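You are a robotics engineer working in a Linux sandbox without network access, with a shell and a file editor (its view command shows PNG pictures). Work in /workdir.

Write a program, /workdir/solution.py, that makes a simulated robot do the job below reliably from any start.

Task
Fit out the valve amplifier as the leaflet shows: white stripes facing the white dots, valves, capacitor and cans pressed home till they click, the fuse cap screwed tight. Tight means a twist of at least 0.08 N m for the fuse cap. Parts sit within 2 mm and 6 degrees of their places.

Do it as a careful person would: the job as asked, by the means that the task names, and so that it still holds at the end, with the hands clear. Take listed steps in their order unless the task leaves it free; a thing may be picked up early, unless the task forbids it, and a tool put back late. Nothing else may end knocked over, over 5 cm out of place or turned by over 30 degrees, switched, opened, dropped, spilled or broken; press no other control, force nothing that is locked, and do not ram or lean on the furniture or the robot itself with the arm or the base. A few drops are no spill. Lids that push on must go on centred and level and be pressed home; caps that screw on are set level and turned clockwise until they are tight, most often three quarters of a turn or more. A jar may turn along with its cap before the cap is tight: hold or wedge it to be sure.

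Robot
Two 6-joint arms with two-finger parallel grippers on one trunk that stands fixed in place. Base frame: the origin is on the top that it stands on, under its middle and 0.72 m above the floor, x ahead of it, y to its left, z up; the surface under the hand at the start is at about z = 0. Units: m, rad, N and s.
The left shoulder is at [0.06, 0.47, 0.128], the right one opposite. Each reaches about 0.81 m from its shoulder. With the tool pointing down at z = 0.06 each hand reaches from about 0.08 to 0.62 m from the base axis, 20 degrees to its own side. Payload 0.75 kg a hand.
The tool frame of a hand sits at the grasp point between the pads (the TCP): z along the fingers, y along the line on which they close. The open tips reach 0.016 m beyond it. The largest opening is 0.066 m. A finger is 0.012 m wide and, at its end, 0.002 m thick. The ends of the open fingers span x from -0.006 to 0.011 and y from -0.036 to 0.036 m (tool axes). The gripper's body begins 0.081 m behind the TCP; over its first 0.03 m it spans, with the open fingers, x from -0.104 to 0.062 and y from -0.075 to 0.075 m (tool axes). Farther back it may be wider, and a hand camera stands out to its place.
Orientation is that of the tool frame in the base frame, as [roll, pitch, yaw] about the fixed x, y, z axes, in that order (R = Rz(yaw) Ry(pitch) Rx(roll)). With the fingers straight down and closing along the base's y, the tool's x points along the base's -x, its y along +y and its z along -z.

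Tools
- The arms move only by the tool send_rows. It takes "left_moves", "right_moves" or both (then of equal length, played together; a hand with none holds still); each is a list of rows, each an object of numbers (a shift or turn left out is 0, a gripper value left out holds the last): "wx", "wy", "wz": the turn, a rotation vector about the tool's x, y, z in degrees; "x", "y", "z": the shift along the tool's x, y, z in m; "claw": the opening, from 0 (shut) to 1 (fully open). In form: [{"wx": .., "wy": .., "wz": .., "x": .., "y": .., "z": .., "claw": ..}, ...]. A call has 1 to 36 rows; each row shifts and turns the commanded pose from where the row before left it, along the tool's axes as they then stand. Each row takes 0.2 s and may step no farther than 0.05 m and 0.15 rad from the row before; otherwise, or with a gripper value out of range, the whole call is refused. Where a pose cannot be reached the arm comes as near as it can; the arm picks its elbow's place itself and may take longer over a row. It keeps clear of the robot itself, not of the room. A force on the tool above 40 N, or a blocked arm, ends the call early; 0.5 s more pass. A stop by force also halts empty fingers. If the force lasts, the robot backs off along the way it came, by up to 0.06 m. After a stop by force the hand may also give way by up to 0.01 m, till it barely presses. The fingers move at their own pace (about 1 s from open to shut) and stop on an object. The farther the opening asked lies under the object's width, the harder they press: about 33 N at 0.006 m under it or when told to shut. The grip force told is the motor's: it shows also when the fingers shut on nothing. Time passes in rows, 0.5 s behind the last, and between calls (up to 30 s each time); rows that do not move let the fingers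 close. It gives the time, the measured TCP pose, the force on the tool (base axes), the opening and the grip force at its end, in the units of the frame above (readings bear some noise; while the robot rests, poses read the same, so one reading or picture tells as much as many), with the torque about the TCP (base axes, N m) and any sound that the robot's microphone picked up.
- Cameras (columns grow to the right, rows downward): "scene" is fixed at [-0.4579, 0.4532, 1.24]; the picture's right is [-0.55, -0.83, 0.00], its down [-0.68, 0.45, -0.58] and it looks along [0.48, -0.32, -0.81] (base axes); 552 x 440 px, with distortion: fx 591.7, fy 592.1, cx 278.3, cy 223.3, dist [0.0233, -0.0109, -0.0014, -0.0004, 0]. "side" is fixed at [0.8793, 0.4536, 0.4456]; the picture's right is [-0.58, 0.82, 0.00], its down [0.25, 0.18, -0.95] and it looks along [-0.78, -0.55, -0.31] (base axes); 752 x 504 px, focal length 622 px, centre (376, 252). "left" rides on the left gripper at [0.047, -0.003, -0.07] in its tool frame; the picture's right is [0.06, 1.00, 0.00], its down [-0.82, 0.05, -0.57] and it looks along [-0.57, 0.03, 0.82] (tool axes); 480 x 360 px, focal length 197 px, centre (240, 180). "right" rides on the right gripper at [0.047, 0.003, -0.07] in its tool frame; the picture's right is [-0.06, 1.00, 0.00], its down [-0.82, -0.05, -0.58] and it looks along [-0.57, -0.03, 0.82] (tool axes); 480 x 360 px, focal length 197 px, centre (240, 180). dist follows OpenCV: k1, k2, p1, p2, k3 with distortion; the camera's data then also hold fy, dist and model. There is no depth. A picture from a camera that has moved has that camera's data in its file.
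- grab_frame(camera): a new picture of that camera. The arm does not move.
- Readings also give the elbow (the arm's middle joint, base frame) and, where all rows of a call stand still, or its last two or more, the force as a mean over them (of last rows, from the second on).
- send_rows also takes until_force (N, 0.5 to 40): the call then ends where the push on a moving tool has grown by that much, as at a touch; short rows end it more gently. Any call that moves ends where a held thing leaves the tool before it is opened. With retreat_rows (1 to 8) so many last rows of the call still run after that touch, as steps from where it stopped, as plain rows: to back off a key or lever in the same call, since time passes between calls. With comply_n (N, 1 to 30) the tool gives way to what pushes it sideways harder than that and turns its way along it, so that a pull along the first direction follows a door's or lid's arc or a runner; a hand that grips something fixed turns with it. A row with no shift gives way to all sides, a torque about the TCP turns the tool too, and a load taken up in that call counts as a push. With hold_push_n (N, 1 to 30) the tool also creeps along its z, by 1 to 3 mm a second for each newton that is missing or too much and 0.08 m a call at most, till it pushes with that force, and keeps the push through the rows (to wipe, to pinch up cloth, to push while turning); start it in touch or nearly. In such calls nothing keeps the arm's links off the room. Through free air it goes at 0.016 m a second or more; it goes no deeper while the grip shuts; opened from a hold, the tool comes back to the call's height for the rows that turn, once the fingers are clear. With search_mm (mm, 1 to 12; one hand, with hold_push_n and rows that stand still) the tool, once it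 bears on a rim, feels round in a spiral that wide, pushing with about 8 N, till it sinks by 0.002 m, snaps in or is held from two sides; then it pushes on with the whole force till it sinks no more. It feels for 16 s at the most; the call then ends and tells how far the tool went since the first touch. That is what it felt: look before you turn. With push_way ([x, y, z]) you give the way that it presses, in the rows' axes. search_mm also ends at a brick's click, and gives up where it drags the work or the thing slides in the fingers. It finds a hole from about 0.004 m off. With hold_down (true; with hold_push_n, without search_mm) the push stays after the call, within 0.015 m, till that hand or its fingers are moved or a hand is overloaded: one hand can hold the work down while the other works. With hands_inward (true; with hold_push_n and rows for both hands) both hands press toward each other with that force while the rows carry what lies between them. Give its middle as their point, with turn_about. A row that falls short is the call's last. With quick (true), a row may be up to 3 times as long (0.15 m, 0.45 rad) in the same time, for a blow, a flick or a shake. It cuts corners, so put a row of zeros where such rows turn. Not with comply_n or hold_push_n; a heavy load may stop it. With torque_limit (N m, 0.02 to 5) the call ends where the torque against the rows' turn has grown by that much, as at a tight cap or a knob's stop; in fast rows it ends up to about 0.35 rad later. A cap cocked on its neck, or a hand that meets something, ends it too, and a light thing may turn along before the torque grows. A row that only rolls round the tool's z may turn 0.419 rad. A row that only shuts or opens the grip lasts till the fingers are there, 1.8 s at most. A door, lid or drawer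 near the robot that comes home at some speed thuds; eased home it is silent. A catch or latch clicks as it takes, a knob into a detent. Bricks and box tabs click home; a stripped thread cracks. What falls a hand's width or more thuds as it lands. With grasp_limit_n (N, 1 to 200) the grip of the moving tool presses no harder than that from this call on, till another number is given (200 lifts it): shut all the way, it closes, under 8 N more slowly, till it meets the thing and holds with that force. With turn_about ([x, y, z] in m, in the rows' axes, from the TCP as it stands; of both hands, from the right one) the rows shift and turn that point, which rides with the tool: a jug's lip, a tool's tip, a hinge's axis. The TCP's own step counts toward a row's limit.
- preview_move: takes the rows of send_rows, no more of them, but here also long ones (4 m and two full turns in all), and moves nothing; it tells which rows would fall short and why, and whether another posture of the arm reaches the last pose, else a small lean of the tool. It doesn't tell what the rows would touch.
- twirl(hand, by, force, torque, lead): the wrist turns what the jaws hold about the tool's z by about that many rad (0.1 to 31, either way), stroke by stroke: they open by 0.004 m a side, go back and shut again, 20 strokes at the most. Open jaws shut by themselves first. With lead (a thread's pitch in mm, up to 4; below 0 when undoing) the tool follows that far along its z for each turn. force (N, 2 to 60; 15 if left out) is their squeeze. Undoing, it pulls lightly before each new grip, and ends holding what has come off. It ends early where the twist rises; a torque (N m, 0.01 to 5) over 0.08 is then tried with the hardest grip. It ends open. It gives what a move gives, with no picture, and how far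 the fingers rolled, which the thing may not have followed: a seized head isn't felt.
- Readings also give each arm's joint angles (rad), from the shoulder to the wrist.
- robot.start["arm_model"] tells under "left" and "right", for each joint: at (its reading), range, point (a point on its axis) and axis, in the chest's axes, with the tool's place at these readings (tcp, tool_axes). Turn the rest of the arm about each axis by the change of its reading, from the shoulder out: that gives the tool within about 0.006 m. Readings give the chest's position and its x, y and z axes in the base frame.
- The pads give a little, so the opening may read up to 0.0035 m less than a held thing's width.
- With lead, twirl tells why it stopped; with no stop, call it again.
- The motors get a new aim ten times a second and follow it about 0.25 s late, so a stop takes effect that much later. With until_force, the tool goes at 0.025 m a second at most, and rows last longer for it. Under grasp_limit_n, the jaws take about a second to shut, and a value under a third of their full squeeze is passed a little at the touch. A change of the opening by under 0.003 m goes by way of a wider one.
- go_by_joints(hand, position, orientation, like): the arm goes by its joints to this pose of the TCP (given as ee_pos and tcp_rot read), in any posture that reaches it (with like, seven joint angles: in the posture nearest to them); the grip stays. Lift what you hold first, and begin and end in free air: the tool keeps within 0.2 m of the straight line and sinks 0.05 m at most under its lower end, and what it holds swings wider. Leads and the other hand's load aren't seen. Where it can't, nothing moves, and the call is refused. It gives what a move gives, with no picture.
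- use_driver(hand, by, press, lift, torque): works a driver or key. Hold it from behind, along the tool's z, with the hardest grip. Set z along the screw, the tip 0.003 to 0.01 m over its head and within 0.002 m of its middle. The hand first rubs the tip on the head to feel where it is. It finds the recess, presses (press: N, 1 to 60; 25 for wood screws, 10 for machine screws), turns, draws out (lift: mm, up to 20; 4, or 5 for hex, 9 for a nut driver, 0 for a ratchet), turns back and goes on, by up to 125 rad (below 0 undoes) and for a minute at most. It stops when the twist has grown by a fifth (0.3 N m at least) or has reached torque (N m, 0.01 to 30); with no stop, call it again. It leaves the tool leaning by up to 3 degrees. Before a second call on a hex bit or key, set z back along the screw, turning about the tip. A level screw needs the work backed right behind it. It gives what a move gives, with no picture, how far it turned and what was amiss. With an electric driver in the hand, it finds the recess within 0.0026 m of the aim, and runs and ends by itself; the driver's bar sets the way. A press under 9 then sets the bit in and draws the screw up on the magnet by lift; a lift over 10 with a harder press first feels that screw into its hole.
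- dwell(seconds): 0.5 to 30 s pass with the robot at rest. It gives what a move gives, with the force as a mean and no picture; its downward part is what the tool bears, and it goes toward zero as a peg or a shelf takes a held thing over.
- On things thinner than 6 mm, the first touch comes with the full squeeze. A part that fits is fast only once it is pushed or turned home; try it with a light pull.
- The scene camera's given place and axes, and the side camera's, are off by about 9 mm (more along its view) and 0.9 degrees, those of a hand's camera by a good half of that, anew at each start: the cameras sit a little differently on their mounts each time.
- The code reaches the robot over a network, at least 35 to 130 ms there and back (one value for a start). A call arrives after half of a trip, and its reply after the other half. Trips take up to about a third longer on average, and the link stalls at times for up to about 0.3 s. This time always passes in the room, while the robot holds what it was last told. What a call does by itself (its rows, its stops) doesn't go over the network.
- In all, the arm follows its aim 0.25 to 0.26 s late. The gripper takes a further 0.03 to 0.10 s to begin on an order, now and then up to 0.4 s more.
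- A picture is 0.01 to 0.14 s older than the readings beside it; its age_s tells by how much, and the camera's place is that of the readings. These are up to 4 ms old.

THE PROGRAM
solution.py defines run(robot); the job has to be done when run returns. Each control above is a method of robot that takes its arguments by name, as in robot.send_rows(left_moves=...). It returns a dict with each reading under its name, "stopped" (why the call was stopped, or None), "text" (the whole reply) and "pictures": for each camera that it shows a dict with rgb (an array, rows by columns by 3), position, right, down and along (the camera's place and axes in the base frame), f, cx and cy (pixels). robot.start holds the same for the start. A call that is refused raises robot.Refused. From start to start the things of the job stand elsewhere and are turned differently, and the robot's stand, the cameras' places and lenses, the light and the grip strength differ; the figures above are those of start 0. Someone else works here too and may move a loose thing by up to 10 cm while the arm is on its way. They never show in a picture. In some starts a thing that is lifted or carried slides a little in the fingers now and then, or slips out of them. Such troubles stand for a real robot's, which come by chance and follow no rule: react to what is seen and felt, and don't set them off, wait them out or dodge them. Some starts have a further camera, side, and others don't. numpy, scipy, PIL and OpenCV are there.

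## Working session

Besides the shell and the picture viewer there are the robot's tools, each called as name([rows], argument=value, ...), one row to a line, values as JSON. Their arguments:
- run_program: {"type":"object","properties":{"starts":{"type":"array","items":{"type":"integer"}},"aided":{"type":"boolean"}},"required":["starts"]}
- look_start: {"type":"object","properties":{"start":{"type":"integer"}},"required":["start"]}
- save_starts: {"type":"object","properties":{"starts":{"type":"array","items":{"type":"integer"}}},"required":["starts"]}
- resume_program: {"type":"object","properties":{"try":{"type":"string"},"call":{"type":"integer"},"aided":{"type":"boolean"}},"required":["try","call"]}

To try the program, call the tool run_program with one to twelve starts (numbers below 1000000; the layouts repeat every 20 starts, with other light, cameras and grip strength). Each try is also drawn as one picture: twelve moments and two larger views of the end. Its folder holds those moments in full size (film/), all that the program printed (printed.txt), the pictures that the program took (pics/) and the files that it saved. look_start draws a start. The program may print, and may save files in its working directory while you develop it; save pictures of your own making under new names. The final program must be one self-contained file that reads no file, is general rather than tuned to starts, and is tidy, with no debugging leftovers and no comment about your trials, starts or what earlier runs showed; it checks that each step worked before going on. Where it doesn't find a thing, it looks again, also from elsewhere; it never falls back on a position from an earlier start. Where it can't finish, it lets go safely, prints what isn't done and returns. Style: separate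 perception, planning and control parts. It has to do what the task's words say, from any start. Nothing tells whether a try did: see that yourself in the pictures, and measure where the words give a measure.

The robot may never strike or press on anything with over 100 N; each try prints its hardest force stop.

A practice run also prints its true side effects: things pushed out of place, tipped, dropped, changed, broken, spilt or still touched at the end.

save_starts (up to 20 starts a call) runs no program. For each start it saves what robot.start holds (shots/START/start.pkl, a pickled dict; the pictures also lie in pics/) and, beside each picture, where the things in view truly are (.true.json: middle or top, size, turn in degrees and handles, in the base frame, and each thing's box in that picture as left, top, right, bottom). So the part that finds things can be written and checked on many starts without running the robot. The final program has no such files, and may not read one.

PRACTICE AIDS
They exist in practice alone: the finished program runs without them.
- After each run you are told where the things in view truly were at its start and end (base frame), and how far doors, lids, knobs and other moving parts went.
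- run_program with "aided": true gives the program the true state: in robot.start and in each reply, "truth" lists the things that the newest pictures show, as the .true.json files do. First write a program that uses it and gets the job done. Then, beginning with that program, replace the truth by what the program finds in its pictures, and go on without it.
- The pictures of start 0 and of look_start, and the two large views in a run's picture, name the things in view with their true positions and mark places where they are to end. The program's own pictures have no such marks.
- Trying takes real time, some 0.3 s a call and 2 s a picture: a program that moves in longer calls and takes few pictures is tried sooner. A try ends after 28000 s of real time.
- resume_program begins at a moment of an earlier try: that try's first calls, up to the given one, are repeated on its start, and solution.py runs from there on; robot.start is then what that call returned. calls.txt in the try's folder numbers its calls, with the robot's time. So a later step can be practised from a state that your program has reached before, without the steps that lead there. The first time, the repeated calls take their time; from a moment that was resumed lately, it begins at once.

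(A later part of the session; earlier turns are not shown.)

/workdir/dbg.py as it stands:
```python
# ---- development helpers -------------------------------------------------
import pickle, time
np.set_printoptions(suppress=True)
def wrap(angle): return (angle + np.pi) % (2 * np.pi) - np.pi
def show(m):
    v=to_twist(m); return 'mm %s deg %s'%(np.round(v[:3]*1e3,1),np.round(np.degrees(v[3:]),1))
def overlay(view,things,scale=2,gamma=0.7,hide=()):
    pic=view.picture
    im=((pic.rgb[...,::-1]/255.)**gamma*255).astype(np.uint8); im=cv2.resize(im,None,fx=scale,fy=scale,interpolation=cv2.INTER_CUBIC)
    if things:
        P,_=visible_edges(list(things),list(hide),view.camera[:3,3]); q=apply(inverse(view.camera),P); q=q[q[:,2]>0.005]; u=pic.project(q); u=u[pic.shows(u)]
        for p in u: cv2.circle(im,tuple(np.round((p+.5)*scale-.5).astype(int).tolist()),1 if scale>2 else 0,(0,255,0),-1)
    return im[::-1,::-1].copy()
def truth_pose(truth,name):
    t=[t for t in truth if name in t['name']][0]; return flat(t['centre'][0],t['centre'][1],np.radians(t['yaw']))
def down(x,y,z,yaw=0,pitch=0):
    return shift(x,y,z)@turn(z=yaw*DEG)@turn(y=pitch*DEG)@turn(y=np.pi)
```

run_program(starts=[7,5,9,14,18], aided=true)

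```text
start 7: the program ran to its end; ended at 692 s after 367 calls; force stops 3, the hardest at 48 N; side effects: none; picture: runs/035_start7/film.png
truly, at the start (base frame, m): amplifier chassis middle [0.176, -0.003, 0.058], turned -82.0 degrees; ceramic fuse middle [0.193, 0.242, 0.025], turned -92.0 degrees; rectifier valve middle [0.333, 0.316, 0.059], turned -52.0 degrees; output valve middle [0.329, 0.236, 0.056], turned -147.0 degrees; output valve middle [0.265, 0.319, 0.056], turned -67.0 degrees; smoothing capacitor middle [0.261, 0.239, 0.038], turned -92.0 degrees; fuse cap middle [0.197, 0.322, 0.022], turned -92.0 degrees; preamp valve middle [0.205, -0.24, 0.037], turned -91.0 degrees; preamp valve middle [0.271, -0.241, 0.037], turned -91.0 degrees; preamp valve middle [0.337, -0.243, 0.037], turned -91.0 degrees; screening can middle [0.203, -0.308, 0.041], turned -91.0 degrees; screening can middle [0.269, -0.309, 0.041], turned -91.0 degrees; screening can middle [0.335, -0.31, 0.041], turned -91.0 degrees; small valve board middle [0.27, -0.275, 0.009], turned -91.0 degrees; large valve board middle [0.263, 0.279, 0.012], turned -92.0 degrees; amplifier leaflet middle [0.53, -0.437, 0.133], turned -89.0 degrees
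truly, at the end (base frame, m): amplifier chassis middle [0.176, -0.003, 0.058], turned -82.0 degrees; ceramic fuse middle [0.198, 0.216, 0.012], turned 103.0 degrees; rectifier valve middle [0.208, 0.058, 0.106], turned -82.0 degrees; output valve middle [0.216, 0.002, 0.103], turned -82.0 degrees; output valve middle [0.263, 0.32, 0.056], turned -67.0 degrees; smoothing capacitor middle [0.262, 0.236, 0.038], turned -92.0 degrees; fuse cap middle [0.195, 0.322, 0.022], turned -92.0 degrees; preamp valve middle [0.205, -0.24, 0.037], turned -91.0 degrees; preamp valve middle [0.271, -0.241, 0.037], turned -91.0 degrees; preamp valve middle [0.337, -0.243, 0.037], turned -91.0 degrees; screening can middle [0.203, -0.308, 0.041], turned -91.0 degrees; screening can middle [0.269, -0.309, 0.041], turned -91.0 degrees; screening can middle [0.335, -0.31, 0.041], turned -91.0 degrees; small valve board middle [0.27, -0.275, 0.009], turned -91.0 degrees; large valve board middle [0.261, 0.279, 0.012], turned -92.0 degrees; amplifier leaflet middle [0.53, -0.437, 0.133], turned -89.0 degrees
Setback: stopped in row 5 (left hand): the held thing left the tool; the commanded pose is now the measured one.
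Setback: slipped.
Setback: the rectifier doesn't sit in the fingers as it did.
rectifier ok t286
Setback: slipped.
middle output valve ok t505
Setback: slipped.
Setback: stopped in row 2 (left hand): the force on the tool passed its limit at 48 N (the readings are from after the stop); the commanded pose is now the measured one.
Setback: stopped in row 3 (left hand): the force on the tool passed its limit at 46 N (the readings are from after the stop); the commanded pose is now the measured one.
Setback: stopped in row 3 (left hand): the force on the tool passed its limit at 40 N (the readings are from after the stop); the commanded pose is now the measured one.
Setback: the fuse isn't where it was.
fuse undone t682

start 5: the program ran to its end; ended at 1002 s after 396 calls; force stops 2, the hardest at 49 N; side effects: none; picture: runs/035_start5/film.png
truly, at the start (base frame, m): amplifier chassis middle [0.238, -0.092, 0.058], turned -92.0 degrees; ceramic fuse middle [0.192, 0.14, 0.025], turned -90.0 degrees; rectifier valve middle [0.328, 0.22, 0.059], turned -50.0 degrees; output valve middle [0.328, 0.14, 0.056], turned -145.0 degrees; output valve middle [0.26, 0.22, 0.056], turned -65.0 degrees; smoothing capacitor middle [0.26, 0.14, 0.038], turned -90.0 degrees; fuse cap middle [0.192, 0.22, 0.022], turned -90.0 degrees; preamp valve middle [0.21, -0.343, 0.037], turned -100.0 degrees; preamp valve middle [0.275, -0.354, 0.037], turned -100.0 degrees; preamp valve middle [0.34, -0.365, 0.037], turned -100.0 degrees; screening can middle [0.199, -0.41, 0.041], turned -100.0 degrees; screening can middle [0.264, -0.421, 0.041], turned -100.0 degrees; screening can middle [0.329, -0.432, 0.041], turned -100.0 degrees; large valve board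 middle [0.26, 0.18, 0.012], turned -90.0 degrees; amplifier leaflet middle [0.519, -0.45, 0.133], turned -87.0 degrees; small valve board middle [0.27, -0.387, 0.009], turned -100.0 degrees
truly, at the end (base frame, m): amplifier chassis middle [0.238, -0.092, 0.058], turned -92.0 degrees; ceramic fuse middle [0.192, 0.141, 0.025], turned -90.0 degrees; rectifier valve middle [0.279, -0.037, 0.106], turned -92.0 degrees; output valve middle [0.25, 0.131, 0.025], turned 172.0 degrees; output valve middle [0.259, 0.221, 0.056], turned -67.0 degrees; smoothing capacitor middle [0.288, 0.149, 0.038], turned -93.0 degrees; fuse cap middle [0.192, 0.221, 0.022], turned -90.0 degrees; preamp valve middle [0.21, -0.343, 0.037], turned -100.0 degrees; preamp valve middle [0.275, -0.354, 0.037], turned -100.0 degrees; preamp valve middle [0.34, -0.365, 0.037], turned -100.0 degrees; screening can middle [0.199, -0.41, 0.041], turned -100.0 degrees; screening can middle [0.264, -0.421, 0.041], turned -100.0 degrees; screening can middle [0.329, -0.432, 0.041], turned -100.0 degrees; small valve board middle [0.27, -0.387, 0.009], turned -100.0 degrees; large valve board middle [0.26, 0.181, 0.012], turned -90.0 degrees; amplifier leaflet middle [0.519, -0.45, 0.133], turned -87.0 degrees
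Setback: slipped.
Setback: the hand has no room round the rectifier.
Setback: stopped in row 4 (left hand): the force on the tool passed its limit at 40 N (the readings are from after the stop); the commanded pose is now the measured one.
Setback: the rectifier isn't where it was.
rectifier ok t374
Setback: slipped.
Setback: the output valve isn't in the fingers.
Setback: the output valve isn't in the fingers.
Setback: the output valve isn't in the fingers.
Setback: stopped in row 4 (left hand): the force on the tool passed its limit at 49 N (the readings are from after the stop); the commanded pose is now the measured one.
middle output valve undone t533
Setback: slipped.
Setback: the fuse can't be found.
Setback: the large board can't be found.
Setback: the fuse can't be found.
Setback: the fuse can't be found.
fuse undone t993

start 9: the program ran to its end; ended at 563 s after 339 calls; force stops 1, the hardest at 40 N; side effects: none; picture: runs/035_start9/film.png
truly, at the start (base frame, m): amplifier chassis middle [0.19, -0.046, 0.058], turned -85.0 degrees; ceramic fuse middle [0.192, 0.19, 0.025], turned -90.0 degrees; rectifier valve middle [0.328, 0.27, 0.059], turned -50.0 degrees; output valve middle [0.328, 0.19, 0.056], turned -145.0 degrees; output valve middle [0.26, 0.27, 0.056], turned -65.0 degrees; smoothing capacitor middle [0.26, 0.19, 0.038], turned -90.0 degrees; fuse cap middle [0.192, 0.27, 0.022], turned -90.0 degrees; preamp valve middle [0.212, -0.298, 0.037], turned -92.0 degrees; preamp valve middle [0.278, -0.3, 0.037], turned -92.0 degrees; preamp valve middle [0.344, -0.302, 0.037], turned -92.0 degrees; screening can middle [0.21, -0.366, 0.041], turned -92.0 degrees; screening can middle [0.276, -0.368, 0.041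], turned -92.0 degrees; screening can middle [0.342, -0.37, 0.041], turned -92.0 degrees; small valve board middle [0.277, -0.334, 0.009], turned -92.0 degrees; large valve board middle [0.26, 0.23, 0.012], turned -90.0 degrees; amplifier leaflet middle [0.514, -0.428, 0.133], turned -92.0 degrees
truly, at the end (base frame, m): amplifier chassis middle [0.19, -0.046, 0.058], turned -85.0 degrees; ceramic fuse middle [0.17, 0.174, 0.012], turned 50.0 degrees; rectifier valve middle [0.225, 0.014, 0.106], turned -85.0 degrees; output valve middle [0.23, -0.042, 0.103], turned -85.0 degrees; output valve middle [0.258, 0.271, 0.056], turned -65.0 degrees; smoothing capacitor middle [0.258, 0.191, 0.038], turned -90.0 degrees; fuse cap middle [0.19, 0.271, 0.022], turned -90.0 degrees; preamp valve middle [0.212, -0.298, 0.037], turned -92.0 degrees; preamp valve middle [0.278, -0.3, 0.037], turned -92.0 degrees; preamp valve middle [0.344, -0.302, 0.037], turned -92.0 degrees; screening can middle [0.21, -0.366, 0.041], turned -92.0 degrees; screening can middle [0.276, -0.368, 0.041], turned -92.0 degrees; screening can middle [0.342, -0.37, 0.041], turned -92.0 degrees; small valve board middle [0.277, -0.334, 0.009], turned -92.0 degrees; large valve board middle [0.258, 0.231, 0.012], turned -90.0 degrees; amplifier leaflet middle [0.514, -0.428, 0.133], turned -92.0 degrees
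Setback: slipped.
rectifier ok t219
Setback: slipped.
middle output valve ok t416
Setback: slipped.
Setback: stopped in row 12 (left hand): the force on the tool passed its limit at 40 N (the readings are from after the stop); the commanded pose is now the measured one.
Setback: the fuse isn't in the fingers.
Setback: the fuse isn't in the fingers.
Setback: the fuse isn't in the fingers.
fuse undone t556

start 14: the program crashed; ended at 252 s after 136 calls; force stops 0; side effects: va rect is still touched; picture: runs/035_start14/film.png
truly, at the start (base frame, m): amplifier chassis middle [0.234, -0.012, 0.058], turned -87.0 degrees; ceramic fuse middle [0.176, 0.25, 0.025], turned -97.0 degrees; rectifier valve middle [0.32, 0.313, 0.059], turned -57.0 degrees; output valve middle [0.311, 0.234, 0.056], turned -152.0 degrees; output valve middle [0.253, 0.321, 0.056], turned -72.0 degrees; smoothing capacitor middle [0.243, 0.242, 0.038], turned -97.0 degrees; fuse cap middle [0.185, 0.329, 0.022], turned -97.0 degrees; preamp valve middle [0.199, -0.237, 0.037], turned -90.0 degrees; preamp valve middle [0.265, -0.237, 0.037], turned -90.0 degrees; preamp valve middle [0.331, -0.237, 0.037], turned -90.0 degrees; screening can middle [0.199, -0.305, 0.041], turned -90.0 degrees; screening can middle [0.265, -0.305, 0.041], turned -90.0 degrees; screening can middle [0.331, -0.305, 0.041], turned -90.0 degrees; small valve board middle [0.265, -0.271, 0.009], turned -90.0 degrees; large valve board middle [0.248, 0.282, 0.012], turned -97.0 degrees; amplifier leaflet middle [0.501, -0.425, 0.133], turned -87.0 degrees
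truly, at the end (base frame, m): amplifier chassis middle [0.234, -0.012, 0.058], turned -87.0 degrees; ceramic fuse middle [0.175, 0.25, 0.025], turned -97.0 degrees; rectifier valve middle [0.263, 0.234, 0.188], turned 32.0 degrees; output valve middle [0.31, 0.235, 0.056], turned -151.0 degrees; output valve middle [0.251, 0.322, 0.056], turned -71.0 degrees; smoothing capacitor middle [0.243, 0.242, 0.038], turned -97.0 degrees; fuse cap middle [0.184, 0.329, 0.022], turned -97.0 degrees; preamp valve middle [0.199, -0.237, 0.037], turned -90.0 degrees; preamp valve middle [0.265, -0.237, 0.037], turned -90.0 degrees; preamp valve middle [0.331, -0.237, 0.037], turned -90.0 degrees; screening can middle [0.199, -0.305, 0.041], turned -90.0 degrees; screening can middle [0.265, -0.305, 0.041], turned -90.0 degrees; screening can middle [0.331, -0.305, 0.041], turned -90.0 degrees; large valve board middle [0.247, 0.282, 0.012], turned -97.0 degrees; small valve board middle [0.265, -0.271, 0.009], turned -90.0 degrees; amplifier leaflet middle [0.501, -0.425, 0.133], turned -87.0 degrees
Setback: slipped.
Setback: the rectifier isn't where it was.
Setback: stopped in row 5 (left hand): the held thing left the tool; the commanded pose is now the measured one.
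Setback: the rectifier doesn't show in the other hand.
Setback: the rectifier doesn't show in the other hand.
rectifier undone t247
Traceback (most recent call last):
  File "solution.py", line 1762, in run
    if job.active.load: job.withdraw()
                        ~~~~~~~~~~~~^^
  File "solution.py", line 1616, in withdraw
    self.stand_down(hand)
    ~~~~~~~~~~~~~~~^^^^^^
  File "solution.py", line 1554, in stand_down
    self.active.lay_down()
    ~~~~~~~~~~~~~~~~~~~~^^
  File "solution.py", line 1677, in g
    fn(self,*a,**k); return f(self,*a,**k)
                            ~^^^^^^^^^^^^^
  File "solution.py", line 1349, in lay_down
    self.arm.press(2)
    ~~~~~~~~~~~~~~^^^
  File "solution.py", line 1671, in g
    out=f(self,*a,**k); after(self,out,*a,**k); return out
  File "solution.py", line 1677, in g
    fn(self,*a,**k); return f(self,*a,**k)
    ~~^^^^^^^^^^^^^
  File "solution.py", line 1726, in f
    if s in (hand.arm,hand) and hand.load: log('      foot',tag,'t%.0f'%STATE['t'],show(hand.offset(STATE['seat'])))
                                                                                                    ~~~~~^^^^^^^^
KeyError: 'seat'

start 18: the program ran to its end; ended at 488 s after 226 calls; force stops 1, the hardest at 40 N; side effects: none; picture: runs/035_start18/film.png
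truly, at the start (base frame, m): amplifier chassis middle [0.242, 0.005, 0.058], turned -98.0 degrees; ceramic fuse middle [0.192, 0.24, 0.025], turned -90.0 degrees; rectifier valve middle [0.328, 0.32, 0.059], turned -50.0 degrees; output valve middle [0.328, 0.24, 0.056], turned -145.0 degrees; output valve middle [0.26, 0.32, 0.056], turned -65.0 degrees; smoothing capacitor middle [0.26, 0.24, 0.038], turned -90.0 degrees; fuse cap middle [0.192, 0.32, 0.022], turned -90.0 degrees; preamp valve middle [0.194, -0.236, 0.037], turned -90.0 degrees; preamp valve middle [0.26, -0.236, 0.037], turned -90.0 degrees; preamp valve middle [0.326, -0.236, 0.037], turned -90.0 degrees; screening can middle [0.194, -0.304, 0.041], turned -90.0 degrees; screening can middle [0.26, -0.304, 0.041], turned -90.0 degrees; screening can middle [0.326, -0.304, 0.041], turned -90.0 degrees; small valve board middle [0.26, -0.27, 0.009], turned -90.0 degrees; large valve board middle [0.26, 0.28, 0.012], turned -90.0 degrees; amplifier leaflet middle [0.509, -0.394, 0.133], turned -96.0 degrees
truly, at the end (base frame, m): amplifier chassis middle [0.244, 0.015, 0.058], turned -97.0 degrees; ceramic fuse middle [0.21, 0.173, 0.072], turned -90.0 degrees; rectifier valve middle [0.294, 0.325, 0.027], turned -156.0 degrees; output valve middle [0.287, 0.029, 0.084], turned 171.0 degrees; output valve middle [0.259, 0.321, 0.056], turned -65.0 degrees; smoothing capacitor middle [0.23, 0.23, 0.038], turned -89.0 degrees; fuse cap middle [0.191, 0.321, 0.022], turned -90.0 degrees; preamp valve middle [0.194, -0.236, 0.037], turned -90.0 degrees; preamp valve middle [0.26, -0.236, 0.037], turned -90.0 degrees; preamp valve middle [0.326, -0.236, 0.037], turned -90.0 degrees; screening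 can middle [0.194, -0.304, 0.041], turned -90.0 degrees; screening can middle [0.26, -0.304, 0.041], turned -90.0 degrees; screening can middle [0.326, -0.304, 0.041], turned -90.0 degrees; large valve board middle [0.259, 0.282, 0.012], turned -90.0 degrees; small valve board middle [0.26, -0.27, 0.009], turned -90.0 degrees; amplifier leaflet middle [0.509, -0.394, 0.133], turned -96.0 degrees
Setback: slipped.
Setback: the large board isn't where it was.
Setback: the large board isn't where it was.
Setback: the large board isn't where it was.
Setback: the large board isn't where it was.
rectifier undone t200
Setback: slipped.
Setback: the chassis isn't where it was.
Setback: the output valve isn't in the fingers.
Setback: the output valve isn't in the fingers.
Setback: the output valve isn't in the fingers.
middle output valve undone t346
Setback: stopped in row 8 (left hand): the force on the tool passed its limit at 40 N (the readings are from after the stop); the commanded pose is now the measured one.
Setback: slipped.
Setback: the hand has no room round the fuse.
Setback: the hand has no room round the fuse.
Setback: the hand has no room round the fuse.
fuse undone t480
```

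```bash
cd /workdir && ls && wc -l src/*.py src_v4/*.py && cat build.sh && ls runs | tail -20
```

```text
a1.py
a2.py
a3.pkl
a3.py
acc.py
b0.py
b1.pkl
b1.py
b2.py
b3.py
build.sh
cal.py
cal2.py
chk.py
cm.py
core.py
d1.py
dbg.py
dcore.py
dr.py
dr1.py
dr2.py
dr3.py
dr4.py
dr5.py
edg.py
ev.py
ev2.py
exp2.py
exp3.py
exp4.py
exp5.py
exp6.py
exp7.py
exp_tail.py
f1.py
f2.py
f3.py
fd.py
fu.py
g1.py
geo.py
h1.py
hr.py
ij.py
inj1.py
inj2.py
inj3.py
inj4.py
instr.py
kin.py
lv.py
ly1.py
ly2.py
mont.py
mp.py
mt.py
mv.py
ov.py
ov2.py
pics
plot.py
r1.py
r2.py
runs
s1.py
shots
sl1.py
sl2.py
sl3.py
sl4.py
sl_a.pkl
sl_b.pkl
sm.py
solution.py
sp.py
sp0.pkl
sp1.pkl
sp2.py
sp3.py
sp4.py
src
src_v1
src_v2
src_v3
src_v4
src_v5a
st1.py
st2.py
st3.py
st4.py
st5.py
start0
stripes.pkl
t1.py
t2.py
tail.py
v
v1.py
w.py
    76 src/10_geometry.py
    96 src/20_shapes.py
   125 src/25_models.py
   177 src/30_picture.py
   359 src/40_scene.py
   158 src/50_plan.py
   135 src/60_arm.py
   352 src/70_hand.py
   148 src/80_job.py
     6 src/90_run.py
    73 src_v4/10_geometry.py
    96 src_v4/20_shapes.py
   111 src_v4/25_models.py
   167 src_v4/30_picture.py
   298 src_v4/40_scene.py
   113 src_v4/50_plan.py
   135 src_v4/60_arm.py
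   283 src_v4/70_hand.py
   120 src_v4/80_job.py
     6 src_v4/90_run.py
  3034 total
#!/bin/bash
cd /workdir; cat src/*.py > core.py; cat core.py dbg.py > dcore.py; cat dcore.py "$@" > solution.py
030_start15
030_start4
031_start1
031_start4
032_start10
032_start2
032_start7
033_start12
033_start17
033_start3
033_start6
034_start1
034_start12
034_start2
034_start7
035_start14
035_start18
035_start5
035_start7
035_start9
```

```bash
cd /workdir && cat src/10_geometry.py src/20_shapes.py src/25_models.py src/30_picture.py
```

```text
import collections
import contextlib
import copy
import itertools
import re

import cv2
import numpy as np
from scipy.spatial.transform import Rotation

MM = 1e-3
DEG = np.pi / 180


# ---------------------------------------------------------------------------
# Geometry: poses are 4x4 matrices, twists are [shift, rotation vector].
# ---------------------------------------------------------------------------

def pose(rot=np.eye(3), pos=(0, 0, 0)):
    m = np.eye(4)
    m[:3, :3], m[:3, 3] = rot, pos
    return m


def shift(x=0.0, y=0.0, z=0.0):
    return pose(pos=(x, y, z))


def turn(x=0.0, y=0.0, z=0.0):
    return pose(cv2.Rodrigues(np.array([x, y, z], float))[0])


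def flat(x, y, yaw):
    return shift(x, y) @ turn(z=yaw)


def inverse(m):
    return pose(m[:3, :3].T, -m[:3, :3].T @ m[:3, 3])


def from_twist(v):
    return shift(*v[:3]) @ turn(*v[3:])


def to_twist(m):
    return np.r_[m[:3, 3], Rotation.from_matrix(m[:3, :3]).as_rotvec()]


def apply(m, points):
    return np.asarray(points, float) @ m[:3, :3].T + m[:3, 3]


def adjoint(m):
    """Maps a small twist given in the frame m to the frame that m is given in."""
    rot = m[:3, :3]
    return np.block([[rot, np.cross(m[:3, 3], rot.T).T], [np.zeros((3, 3)), rot]])


def from_axes(axes, pos):
    u, _, vt = np.linalg.svd(np.array(axes, float).T)
    return pose(u @ vt, pos)


def heading(m):
    return np.arctan2(m[1, 0], m[0, 0])


def norm(v, axis=-1):
    return np.linalg.norm(v, axis=axis)


def spread(shifts, turns):
    """Covariance of a twist from its standard deviations."""
    return np.diag(np.r_[np.broadcast_to(shifts, 3), np.broadcast_to(turns, 3)] ** 2)


# ---------------------------------------------------------------------------
# Shapes: the edges that a thing shows and the solids with which it hides others.
# ---------------------------------------------------------------------------

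class Shape:
    """Edge and solid model of a rigid thing; all sizes are given in millimetres."""

    def __init__(self):
        self.points, self.tangents = np.zeros((0, 3)), np.zeros((0, 3))
        self.walls, self.tubes, self.boxes = [], [], []

    def _add(self, points, tangents):
        self.points = np.vstack([self.points, points * MM])
        self.tangents = np.vstack([self.tangents, tangents])
        return self

    def line(self, a, b, step=5.0):
        a, b = np.array(a, float), np.array(b, float)
        n = int(np.ceil(norm(b - a) / step))
        t = (np.arange(n)[:, None] + 0.5) / n
        return self._add(a + t * (b - a), np.tile((b - a) / norm(b - a), (n, 1)))

    def circle(self, z, r, at=(0, 0)):
        n = int(10 + 1.5 * r)
        a = (np.arange(n) + 0.5) * 2 * np.pi / n
        c, s = np.cos(a), np.sin(a)
        return self._add(np.c_[at[0] + r * c, at[1] + r * s, np.full(n, z)], np.c_[-s, c, 0 * a])

    def rectangle(self, z, half_x, half_y):
        corners = [(-half_x, -half_y, z), (half_x, -half_y, z), (half_x, half_y, z), (-half_x, half_y, z)]
        for a, b in zip(corners, corners[1:] + corners[:1]):
            self.line(a, b)
        return self

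    def wall(self, profile, at=(0, 0), step=2.5):
        """A turned surface, [(z, radius), ...]; its outline depends on where it is seen from."""
        for (z0, r0), (z1, r1) in zip(profile, profile[1:]):
            n = int(np.ceil(np.hypot(z1 - z0, r1 - r0) / step))
            for t in (np.arange(n) + 0.5) / n:
                self.walls.append((at[0] * MM, at[1] * MM, (z0 + t * (z1 - z0)) * MM, (r0 + t * (r1 - r0)) * MM,
                                   (r1 - r0) / (z1 - z0)))
        return self

    def solid(self, z0, z1, outer, inner=0.0, at=(0, 0)):
        self.tubes.append(np.array([*at, z0, z1, outer, inner]) * MM)
        return self

    def box(self, low, high):
        self.boxes.append(np.array([low, high]) * MM)
        return self

    def tube(self, z0, z1, outer, inner=0.0, at=(0, 0)):
        for r in (outer, inner) if inner else (outer,):
            self.circle(z0, r, at).circle(z1, r, at)
        return self.wall([(z0, outer), (z1, outer)], at, 4.0).solid(z0, z1, outer, inner, at)

    def outline(self, eye):
        """Points and tangents of the edges that face a viewer at eye."""
        points, tangents = [self.points], [self.tangents]
        if self.walls:
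            x, y, z, r, slope = np.array(self.walls).T
            reach = (r + slope * (eye[2] - z)) / np.hypot(eye[0] - x, eye[1] - y)
            for side in (-1, 1):
                a = np.arctan2(eye[1] - y, eye[0] - x) + side * np.arccos(np.clip(reach, -1, 1))
                c, s, seen = np.cos(a), np.sin(a), abs(reach) < 0.98
                points.append(np.c_[x + r * c, y + r * s, z][seen])
                tangents.append(np.c_[slope * c, slope * s, np.ones(len(z))][seen])
        points, tangents = np.vstack(points), np.vstack(tangents)
        seen = ~self.hides(points, eye)
        return points[seen], tangents[seen]

    def hides(self, points, eye, margin=-0.05 * MM):
        """Which of the points lie behind this shape's solids, grown by margin."""
        ray = eye - points
        ray[abs(ray) < 1e-9] = 1e-9
        hidden = np.zeros(len(points), bool)
        for x, y, z0, z1, outer, inner in self.tubes:
            t = np.sort(np.clip((np.array([z0 - margin, z1 + margin])[:, None] - points[:, 2]) / ray[:, 2], 0, 1), 0)
            a, b = points[:, :2] - (x, y) + t[:, :, None] * ray[:, :2]
            along = np.clip(-(a * (b - a)).sum(1) / (((b - a) ** 2).sum(1) + 1e-14), 0, 1)
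            hidden |= ((t[1] > t[0]) & (norm(a + along[:, None] * (b - a)) < outer + margin)
                       & (np.maximum(norm(a), norm(b)) > inner - margin))
        for low, high in self.boxes:
            t = np.sort([(low - margin - points) / ray, (high + margin - points) / ray], 0)
            hidden |= np.minimum(t[1].min(1), 1) > np.maximum(t[0].max(1), 0)
        return hidden

    def top_near(self, points, reach):
        """Height of the tallest solid within reach of the points, as seen from above."""
        flat_points = points[:, :2]
        tops = [z1 for x, y, _, z1, outer, _ in self.tubes if norm(flat_points - (x, y)).min() < outer + reach]
        tops += [high[2] for low, high in self.boxes
                 if norm(flat_points - np.clip(flat_points, low[:2], high[:2])).min() < reach]
        return max(tops, default=0.0)


# ---------------------------------------------------------------------------
# The kit, in millimetres. A fixture's frame lies on the table under its middle, x to the right
# and y away from the robot. A part's frame lies at its foot; a stripe faces its -y.
# ---------------------------------------------------------------------------

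DECK = 56.0    # height of the chassis' top
BOARD = 9.0    # height of a board's top
OCTAL_SOCKETS = [(-56, 40), (0, 40), (56, 40)]
NOVAL_SOCKETS = [(0, -38), (56, -38), (112, -38)]
RING = (-64, -38)
FUSE_HOLDER = (-126, -38)


def chassis_shape():
    shape = Shape().rectangle(DECK, 158.5, 78.3).box((-158, -78, 0), (158, 78, DECK - 2))
    for at in OCTAL_SOCKETS:
        shape.tube(DECK, DECK + 12, 17.75, 11.3, at).circle(DECK, 4.1, (at[0], 16.2))
    for at in NOVAL_SOCKETS:
        shape.tube(DECK, DECK + 10.2, 12.5, 7.4, at)
    shape.tube(DECK, DECK + 12.3, 21.2, 19.1, RING)
    shape.tube(DECK, DECK + 10.7, 11.9, 0, FUSE_HOLDER).tube(DECK + 10.7, DECK + 19.9, 6.8, 4.6, FUSE_HOLDER)
    return shape.box((-157, 9, DECK), (-95, 70, 116)).box((95, 9, DECK), (157, 70, 110))


def large_board_shape():
    shape = Shape().rectangle(BOARD, 84.5, 104.5)
    for at in (-40, 68), (40, 68), (-40, 0):
        shape.tube(BOARD, 21.5, 15.5, 11.3, at)
    return shape.tube(BOARD, 23.4, 8.9, 4.8, (40, -68))


def small_board_shape():
    shape = Shape().rectangle(BOARD, 74.5, 104.5)
    for y in -66, 0, 66:
        shape.tube(BOARD, 16.5, 12, 7.4, (-34, y))
    return shape


def valve_base_shape():
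    return Shape().tube(12, 32, 16.4).solid(0, 12, 10).circle(35.4, 15.1)


def rectifier_shape():
    shape = valve_base_shape().solid(36, 88, 10).circle(88.6, 12.5)
    return shape.wall([(88.6, 12.5), (92, 11.6), (95, 9.4), (97, 6.5)], step=1.5).solid(88.6, 93, 10.8).solid(93, 96, 7)


def output_shape():
    return valve_base_shape().solid(36, 87, 10).circle(87.6, 11.6).solid(78, 83, 13)


def cap_shape():
    shape = Shape().circle(25.6, 11.4).circle(0, 12.1)
    return shape.wall([(0, 12.1), (24, 12.1)], step=4).solid(0, 23, 12.1).solid(23, 25.5, 11.3)


def capacitor_shape():
    shape = Shape().tube(2, 56.7, 17.4).solid(0, 2, 17)
    return shape.circle(58.5, 13.9).circle(45, 17.5).circle(48.7, 17.5)


def preamp_shape():
    shape = Shape().circle(51.3, 8.5).circle(44, 10.1).solid(44, 48.5, 9.9).solid(48.5, 51, 8.3)
    return shape.wall([(10, 10.6), (44, 10.3), (48, 10)], step=4).solid(0, 44, 7)


def can_shape():
    shape = Shape().circle(63.4, 13.4).circle(63.4, 5.8).circle(0.5, 15.6)
    return shape.wall([(1, 15.5), (50, 15)], step=4).solid(0.5, 50, 14.9).solid(50, 63.3, 13.3)


class Kind:
    """A sort of part. The fingertips come down to the height grip, where it is width wide.

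    flanks are further outlines, (from, to, radius), that show when it lies on its side.
    """

    def __init__(self, name, shape, radius, height, grip, width, striped=False, flanks=()):
        self.name, self.shape, self.striped = name, shape, striped
        self.radius, self.height, self.grip, self.width = radius * MM, height * MM, grip * MM, width * MM
        self.side_shape = copy.deepcopy(shape)
        for z0, z1, r in flanks:
            self.side_shape.wall([(z0, r), (z1, r)])


RECTIFIER = Kind("rectifier", rectifier_shape(), 19.5, 98, 58, 38, True, [(1, 11, 10.2), (46, 79, 10.2)])
OUTPUT = Kind("output valve", output_shape(), 16.5, 91, 58, 30, True, [(1, 11, 10.2), (46, 76, 10.2), (36, 78, 15)])
CAPACITOR = Kind("capacitor", capacitor_shape(), 17.5, 58, 34, 35)
FUSE = Kind("fuse", Shape().tube(0, 32.3, 3), 3, 32, 23, 6)
CAP = Kind("fuse cap", cap_shape(), 12.5, 26, 13, 25)
PREAMP = Kind("preamp valve", preamp_shape(), 10.5, 53, 28, 21)
CAN = Kind("can", can_shape(), 15.5, 63, 40, 31)

# What each board is packed with: kind and the place of its foot.
LARGE_BOARD_KIT = [(RECTIFIER, (-40, 68, 10)), (OUTPUT, (40, 68, 10)), (OUTPUT, (-40, 0, 10)),
                   (CAPACITOR, (40, 0, 9)), (FUSE, (40, -68, 9)), (CAP, (-40, -68, 9))]
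SMALL_BOARD_KIT = [(kind, (x, y, z)) for kind, x, z in ((PREAMP, -34, 10), (CAN, 34, 9)) for y in (-66, 0, 66)]
LEAFLET_ROOM = 115  # the leaflet stands behind the small board: the hands go no farther than this from its middle

FINGERTIP = 16 * MM  # how far the tips reach beyond the TCP
OPENING = 66 * MM


def finger_corners(opening, side):
    """Near and far corner of a fingertip and the ends of the edges that rise from them, in mm (tool axes)."""
    corners = np.array([(8.98, 0.25, 16.04), (-0.84, -0.1, 15.18), (14.43, 13.54, -12), (-19.09, 4.96, -35)])
    return (corners + (0, opening / MM / 2, 0)) * (1, side, 1)


def hand_bulges(opening):
    """Lowest points and radii of upright cylinders that enclose the hand (tool axes)."""
    half = opening / MM / 2
    finger = [(4, half, 16, 6), (0, half + 4, -12, 12), (0, half + 9, -40, 19), (0, 55, -81, 25)]
    return np.array([(-82, 0, -81, 25), (52, 0, -78, 14)]
                    + [(x, side * y, z, r) for x, y, z, r in finger for side in (1, -1)]) * MM


def fingers_shape(opening):
    shape = Shape()
    for side in 1, -1:
        near, far, near_end, far_end = finger_corners(opening, side)
        shape.line(near, far, 0.7).line(near, near_end, 1.2).line(far, far_end, 1.8)
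    return shape


# ---------------------------------------------------------------------------
# Perception: fitting edge models to pictures.
# ---------------------------------------------------------------------------

class Picture:
    """A camera picture with its lens and its edges."""

    BINS = 8

    def __init__(self, data):
        self.rgb = np.asarray(data["rgb"])
        self.height, self.width = self.rgb.shape[:2]
        self.focal = np.array([data["f"], data.get("fy", data["f"])])
        self.centre = np.array([data["cx"], data["cy"]]) - 0.5
        self.dist = data.get("dist")
        self.given_pose = from_axes([data["right"], data["down"], data["along"]], data["position"])
        self.smooth = cv2.GaussianBlur(self.rgb.astype(np.float32), (0, 0), 0.7)
        self.blocked = np.zeros((self.height, self.width), bool)
        self.distances = self._edge_distances()

    def _edge_distances(self):
        """For each direction of edge, the distance from every pixel to the nearest such edge."""
        soft = cv2.GaussianBlur(self.smooth, (0, 0), 0.6)
        gain = 250 / (soft.mean(2, keepdims=True) + 15)
        dx, dy = (cv2.Sobel(soft, cv2.CV_32F, i, 1 - i) * gain for i in (1, 0))
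        best = (dx ** 2 + dy ** 2).argmax(2)[..., None]
        dx, dy = (np.take_along_axis(d, best, 2)[..., 0] for d in (dx, dy))
        edges = cv2.Canny(dx.astype(np.int16), dy.astype(np.int16), 50, 90, L2gradient=True) > 0
        direction = np.arctan2(dy, dx) * self.BINS / np.pi
        maps = []
        for k in range(self.BINS):
            near = abs((direction - k + self.BINS / 2) % self.BINS - self.BINS / 2) < 1
            maps.append(cv2.distanceTransform((~(edges & near)).astype(np.uint8), cv2.DIST_L2, 3))
        return np.array(maps)

    def project(self, points):
        p = points[..., :2] / np.maximum(points[..., 2:], 1e-3)
        if self.dist is not None:
            k1, k2, p1, p2, k3 = self.dist
            x, y, r2 = p[..., 0], p[..., 1], np.minimum((p ** 2).sum(-1), 1.5)
            g = 1 + r2 * (k1 + r2 * (k2 + r2 * k3))
            p = np.stack([x * g + 2 * p1 * x * y + p2 * (r2 + 2 * x * x),
                          y * g + 2 * p2 * x * y + p1 * (r2 + 2 * y * y)], -1)
        return p * self.focal + self.centre

    def index(self, pixels):
        return (np.clip(np.rint(pixels[..., 1]), 0, self.height - 1).astype(int),
                np.clip(np.rint(pixels[..., 0]), 0, self.width - 1).astype(int))

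    def shows(self, pixels):
        inside = ((pixels > 3) & (pixels < (self.width - 4, self.height - 4))).all(-1)
        return inside & ~self.blocked[self.index(pixels)]

    def colours(self, pixels):
        pixels = pixels.astype(np.float32)
        return cv2.remap(self.smooth, pixels[..., 0], pixels[..., 1], cv2.INTER_LINEAR,
                         borderMode=cv2.BORDER_REPLICATE)

    def changes(self, earlier):
        """The pixels round which it differs from an earlier picture taken from about the same place."""
        greys = [cv2.equalizeHist(cv2.cvtColor(p.rgb, cv2.COLOR_RGB2GRAY)) for p in (self, earlier)]
        flow = cv2.calcOpticalFlowFarneback(*greys, None, 0.5, 3, 61, 3, 5, 1.1, 0)
        now = np.log(self.smooth + 15)
        then = np.log(earlier.colours(np.dstack(np.mgrid[:self.height, :self.width][::-1]) + flow) + 15)
        then += cv2.GaussianBlur(np.clip(now - then, -0.3, 0.3), (0, 0), 15)  # light and soft shadows
        excess = np.maximum(now - cv2.dilate(then, None), cv2.erode(then, None) - now).max(2)
        return cv2.dilate(excess, None, iterations=2) > 0.15

    def normals(self, points, tangents):
        along = self.project(points + 1e-4 * tangents) - self.project(points)
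        return along[..., ::-1] * (1, -1) / (norm(along)[..., None] + 1e-12)

    def closeness(self, pixels, normals, reach):
        """From 1 on an edge of the same direction down to 0 at reach pixels from one."""
        k = np.rint(np.arctan2(normals[..., 1], normals[..., 0]) * self.BINS / np.pi).astype(int) % self.BINS
        return np.maximum(1 - self.distances[(k, *self.index(pixels))] / reach, 0)

    def find_edges(self, pixels, normals, reach):
        """Offset along each normal to the likeliest edge, and that edge's weight (0: none)."""
        steps = np.arange(-reach - 1, reach + 1.01, 0.5)
        line = pixels[:, None] + steps[:, None] * normals[:, None]
        side = (normals[:, ::-1] * (-1, 1))[:, None]
        profile = sum(self.colours(line + k * side) for k in (-1, 0, 1)) / 3
        slope = norm(profile[:, 2:] - profile[:, :-2])
        before, middle, after = slope[:, :-2], slope[:, 1:-1], slope[:, 2:]
        contrast = np.minimum(middle / (profile[:, 2:-2].mean(2) + 15), 0.25)
        steps = steps[2:-2]
        merit = ((middle >= before) & (middle > after)) * contrast * np.exp(-(steps / reach) ** 2)
        pick = np.arange(len(pixels)), merit.argmax(1)
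        bend = np.minimum(before[pick] - 2 * middle[pick] + after[pick], -1e-6)
        offset = steps[pick[1]] + np.clip(0.25 * (before[pick] - after[pick]) / bend, -0.5, 0.5)
        return offset, (merit[pick] > 0) * (contrast[pick] > 0.05) * np.minimum(contrast[pick] / 0.2, 1)


class Fit:
    """Pose of a thing in a camera's frame, with what the picture alone says about its twist."""

    def __init__(self, where, information, support, count):
        self.pose, self.information, self.support, self.count = where, information, support, count


class Fitter:
    """Fits a pose to views: pairs of a picture and a function that gives the edges to be seen at a pose.

    The pose is that of the thing in the camera's frame; twists are in the thing's own frame.
    """

    EDGE_NOISE = 1.0  # pixels; generous, as the errors of neighbouring points go together

    def __init__(self, views, guess, covariance):
        self.views, self.guess = views, guess
        values, vectors = np.linalg.eigh(covariance)
        self.basis = vectors * np.sqrt(np.maximum(values, 1e-14))

    def _pose(self, state):
        return self.guess @ from_twist(self.basis @ state)

    def _edges(self, state):
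        """For each view: the picture, pixels, normals and the pixels' derivatives by the twist."""
        where = self._pose(state)
        for picture, edges in self.views:
            points, tangents = edges(where)
            seen = apply(where, points)
            keep = (seen[:, 2] > 10 * MM) & picture.shows(picture.project(seen))
            if keep.any():
                points, seen = points[keep], seen[keep]
                pixels = picture.project(seen)
                moves = [np.tile(e, (len(points), 1)) for e in np.eye(3)] + [np.cross(e, points) for e in np.eye(3)]
                slopes = np.stack([picture.project(seen + 1e-5 * m @ where[:3, :3].T) - pixels for m in moves], -1)
                yield picture, pixels, picture.normals(seen, tangents[keep] @ where[:3, :3].T), slopes / 1e-5

    def _search(self, keep):
        """A few distinct starting states, from a random search that narrows down."""
        views = [(picture, pixels[::n], normals[::n], slopes[::n] @ self.basis)
                 for picture, pixels, normals, slopes in self._edges(np.zeros(6))
                 for n in [1 + len(pixels) // 250]]
        if not views:
            return []
        slopes = np.concatenate([v[3] for v in views])
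        gains, axes = np.linalg.eigh(np.einsum("nij,nik->jk", slopes, slopes) / len(slopes))
        gains = np.sqrt(np.maximum(gains, 1e-9))  # pixels moved by one standard deviation
        rng = np.random.default_rng(0)
        states = np.vstack([np.zeros(6), rng.normal(0, 1.3, (2500, 6)) * np.minimum(gains / 3, 1)])
        for reach in (10, 6, 4, 2.5):
            merit = np.zeros(len(states))
            for picture, pixels, normals, moves in views:
                moved = pixels + (states @ (moves @ axes).reshape(-1, 6).T).reshape(len(states), -1, 2)
                merit += picture.closeness(moved, normals, reach).sum(1)
            states = states[np.argsort(0.003 * (states ** 2).sum(1) - merit / len(slopes))]
            best = []
            while len(states) and len(best) < 12:
                best.append(states[0])
                states = states[norm((states - states[0]) * gains) > 0.5 * reach]
            jitter = rng.normal(0, 1, (len(best), 100, 6)) * np.minimum(0.2 * reach / gains, 0.7)
            states = np.vstack([best, (np.array(best)[:, None] + jitter).reshape(-1, 6)])
        return [axes @ s for s in best[:keep]]

    def _refine(self, state):
        for reach in (3, 3, 2, 2, 1.5, 1.5):
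            information, pull, found, count = np.zeros((6, 6)), np.zeros(6), 0.0, 0
            for picture, pixels, normals, slopes in self._edges(state):
                offset, weight = picture.find_edges(pixels, normals, reach)
                found += ((weight > 0) * np.exp(-(offset / 0.9) ** 2)).sum()
                count += len(pixels)
                weight = weight / (1 + (offset / (0.33 * reach)) ** 2) / self.EDGE_NOISE ** 2
                rows = np.einsum("ni,nij->nj", normals, slopes)
                information += rows.T @ (rows * weight[:, None])
                pull += rows.T @ (weight * offset)
            state = state + np.linalg.solve(self.basis.T @ information @ self.basis + np.eye(6),
                                            self.basis.T @ pull - state)
        return Fit(self._pose(state), information, found / max(count, 1), count), state

    def fit(self, starts=3):
        results = [self._refine(s) for s in [np.zeros(6)] + (self._search(starts) if starts else [])]
        return max(results, key=lambda r: r[0].support - 0.003 * r[1] @ r[1])[0]
```

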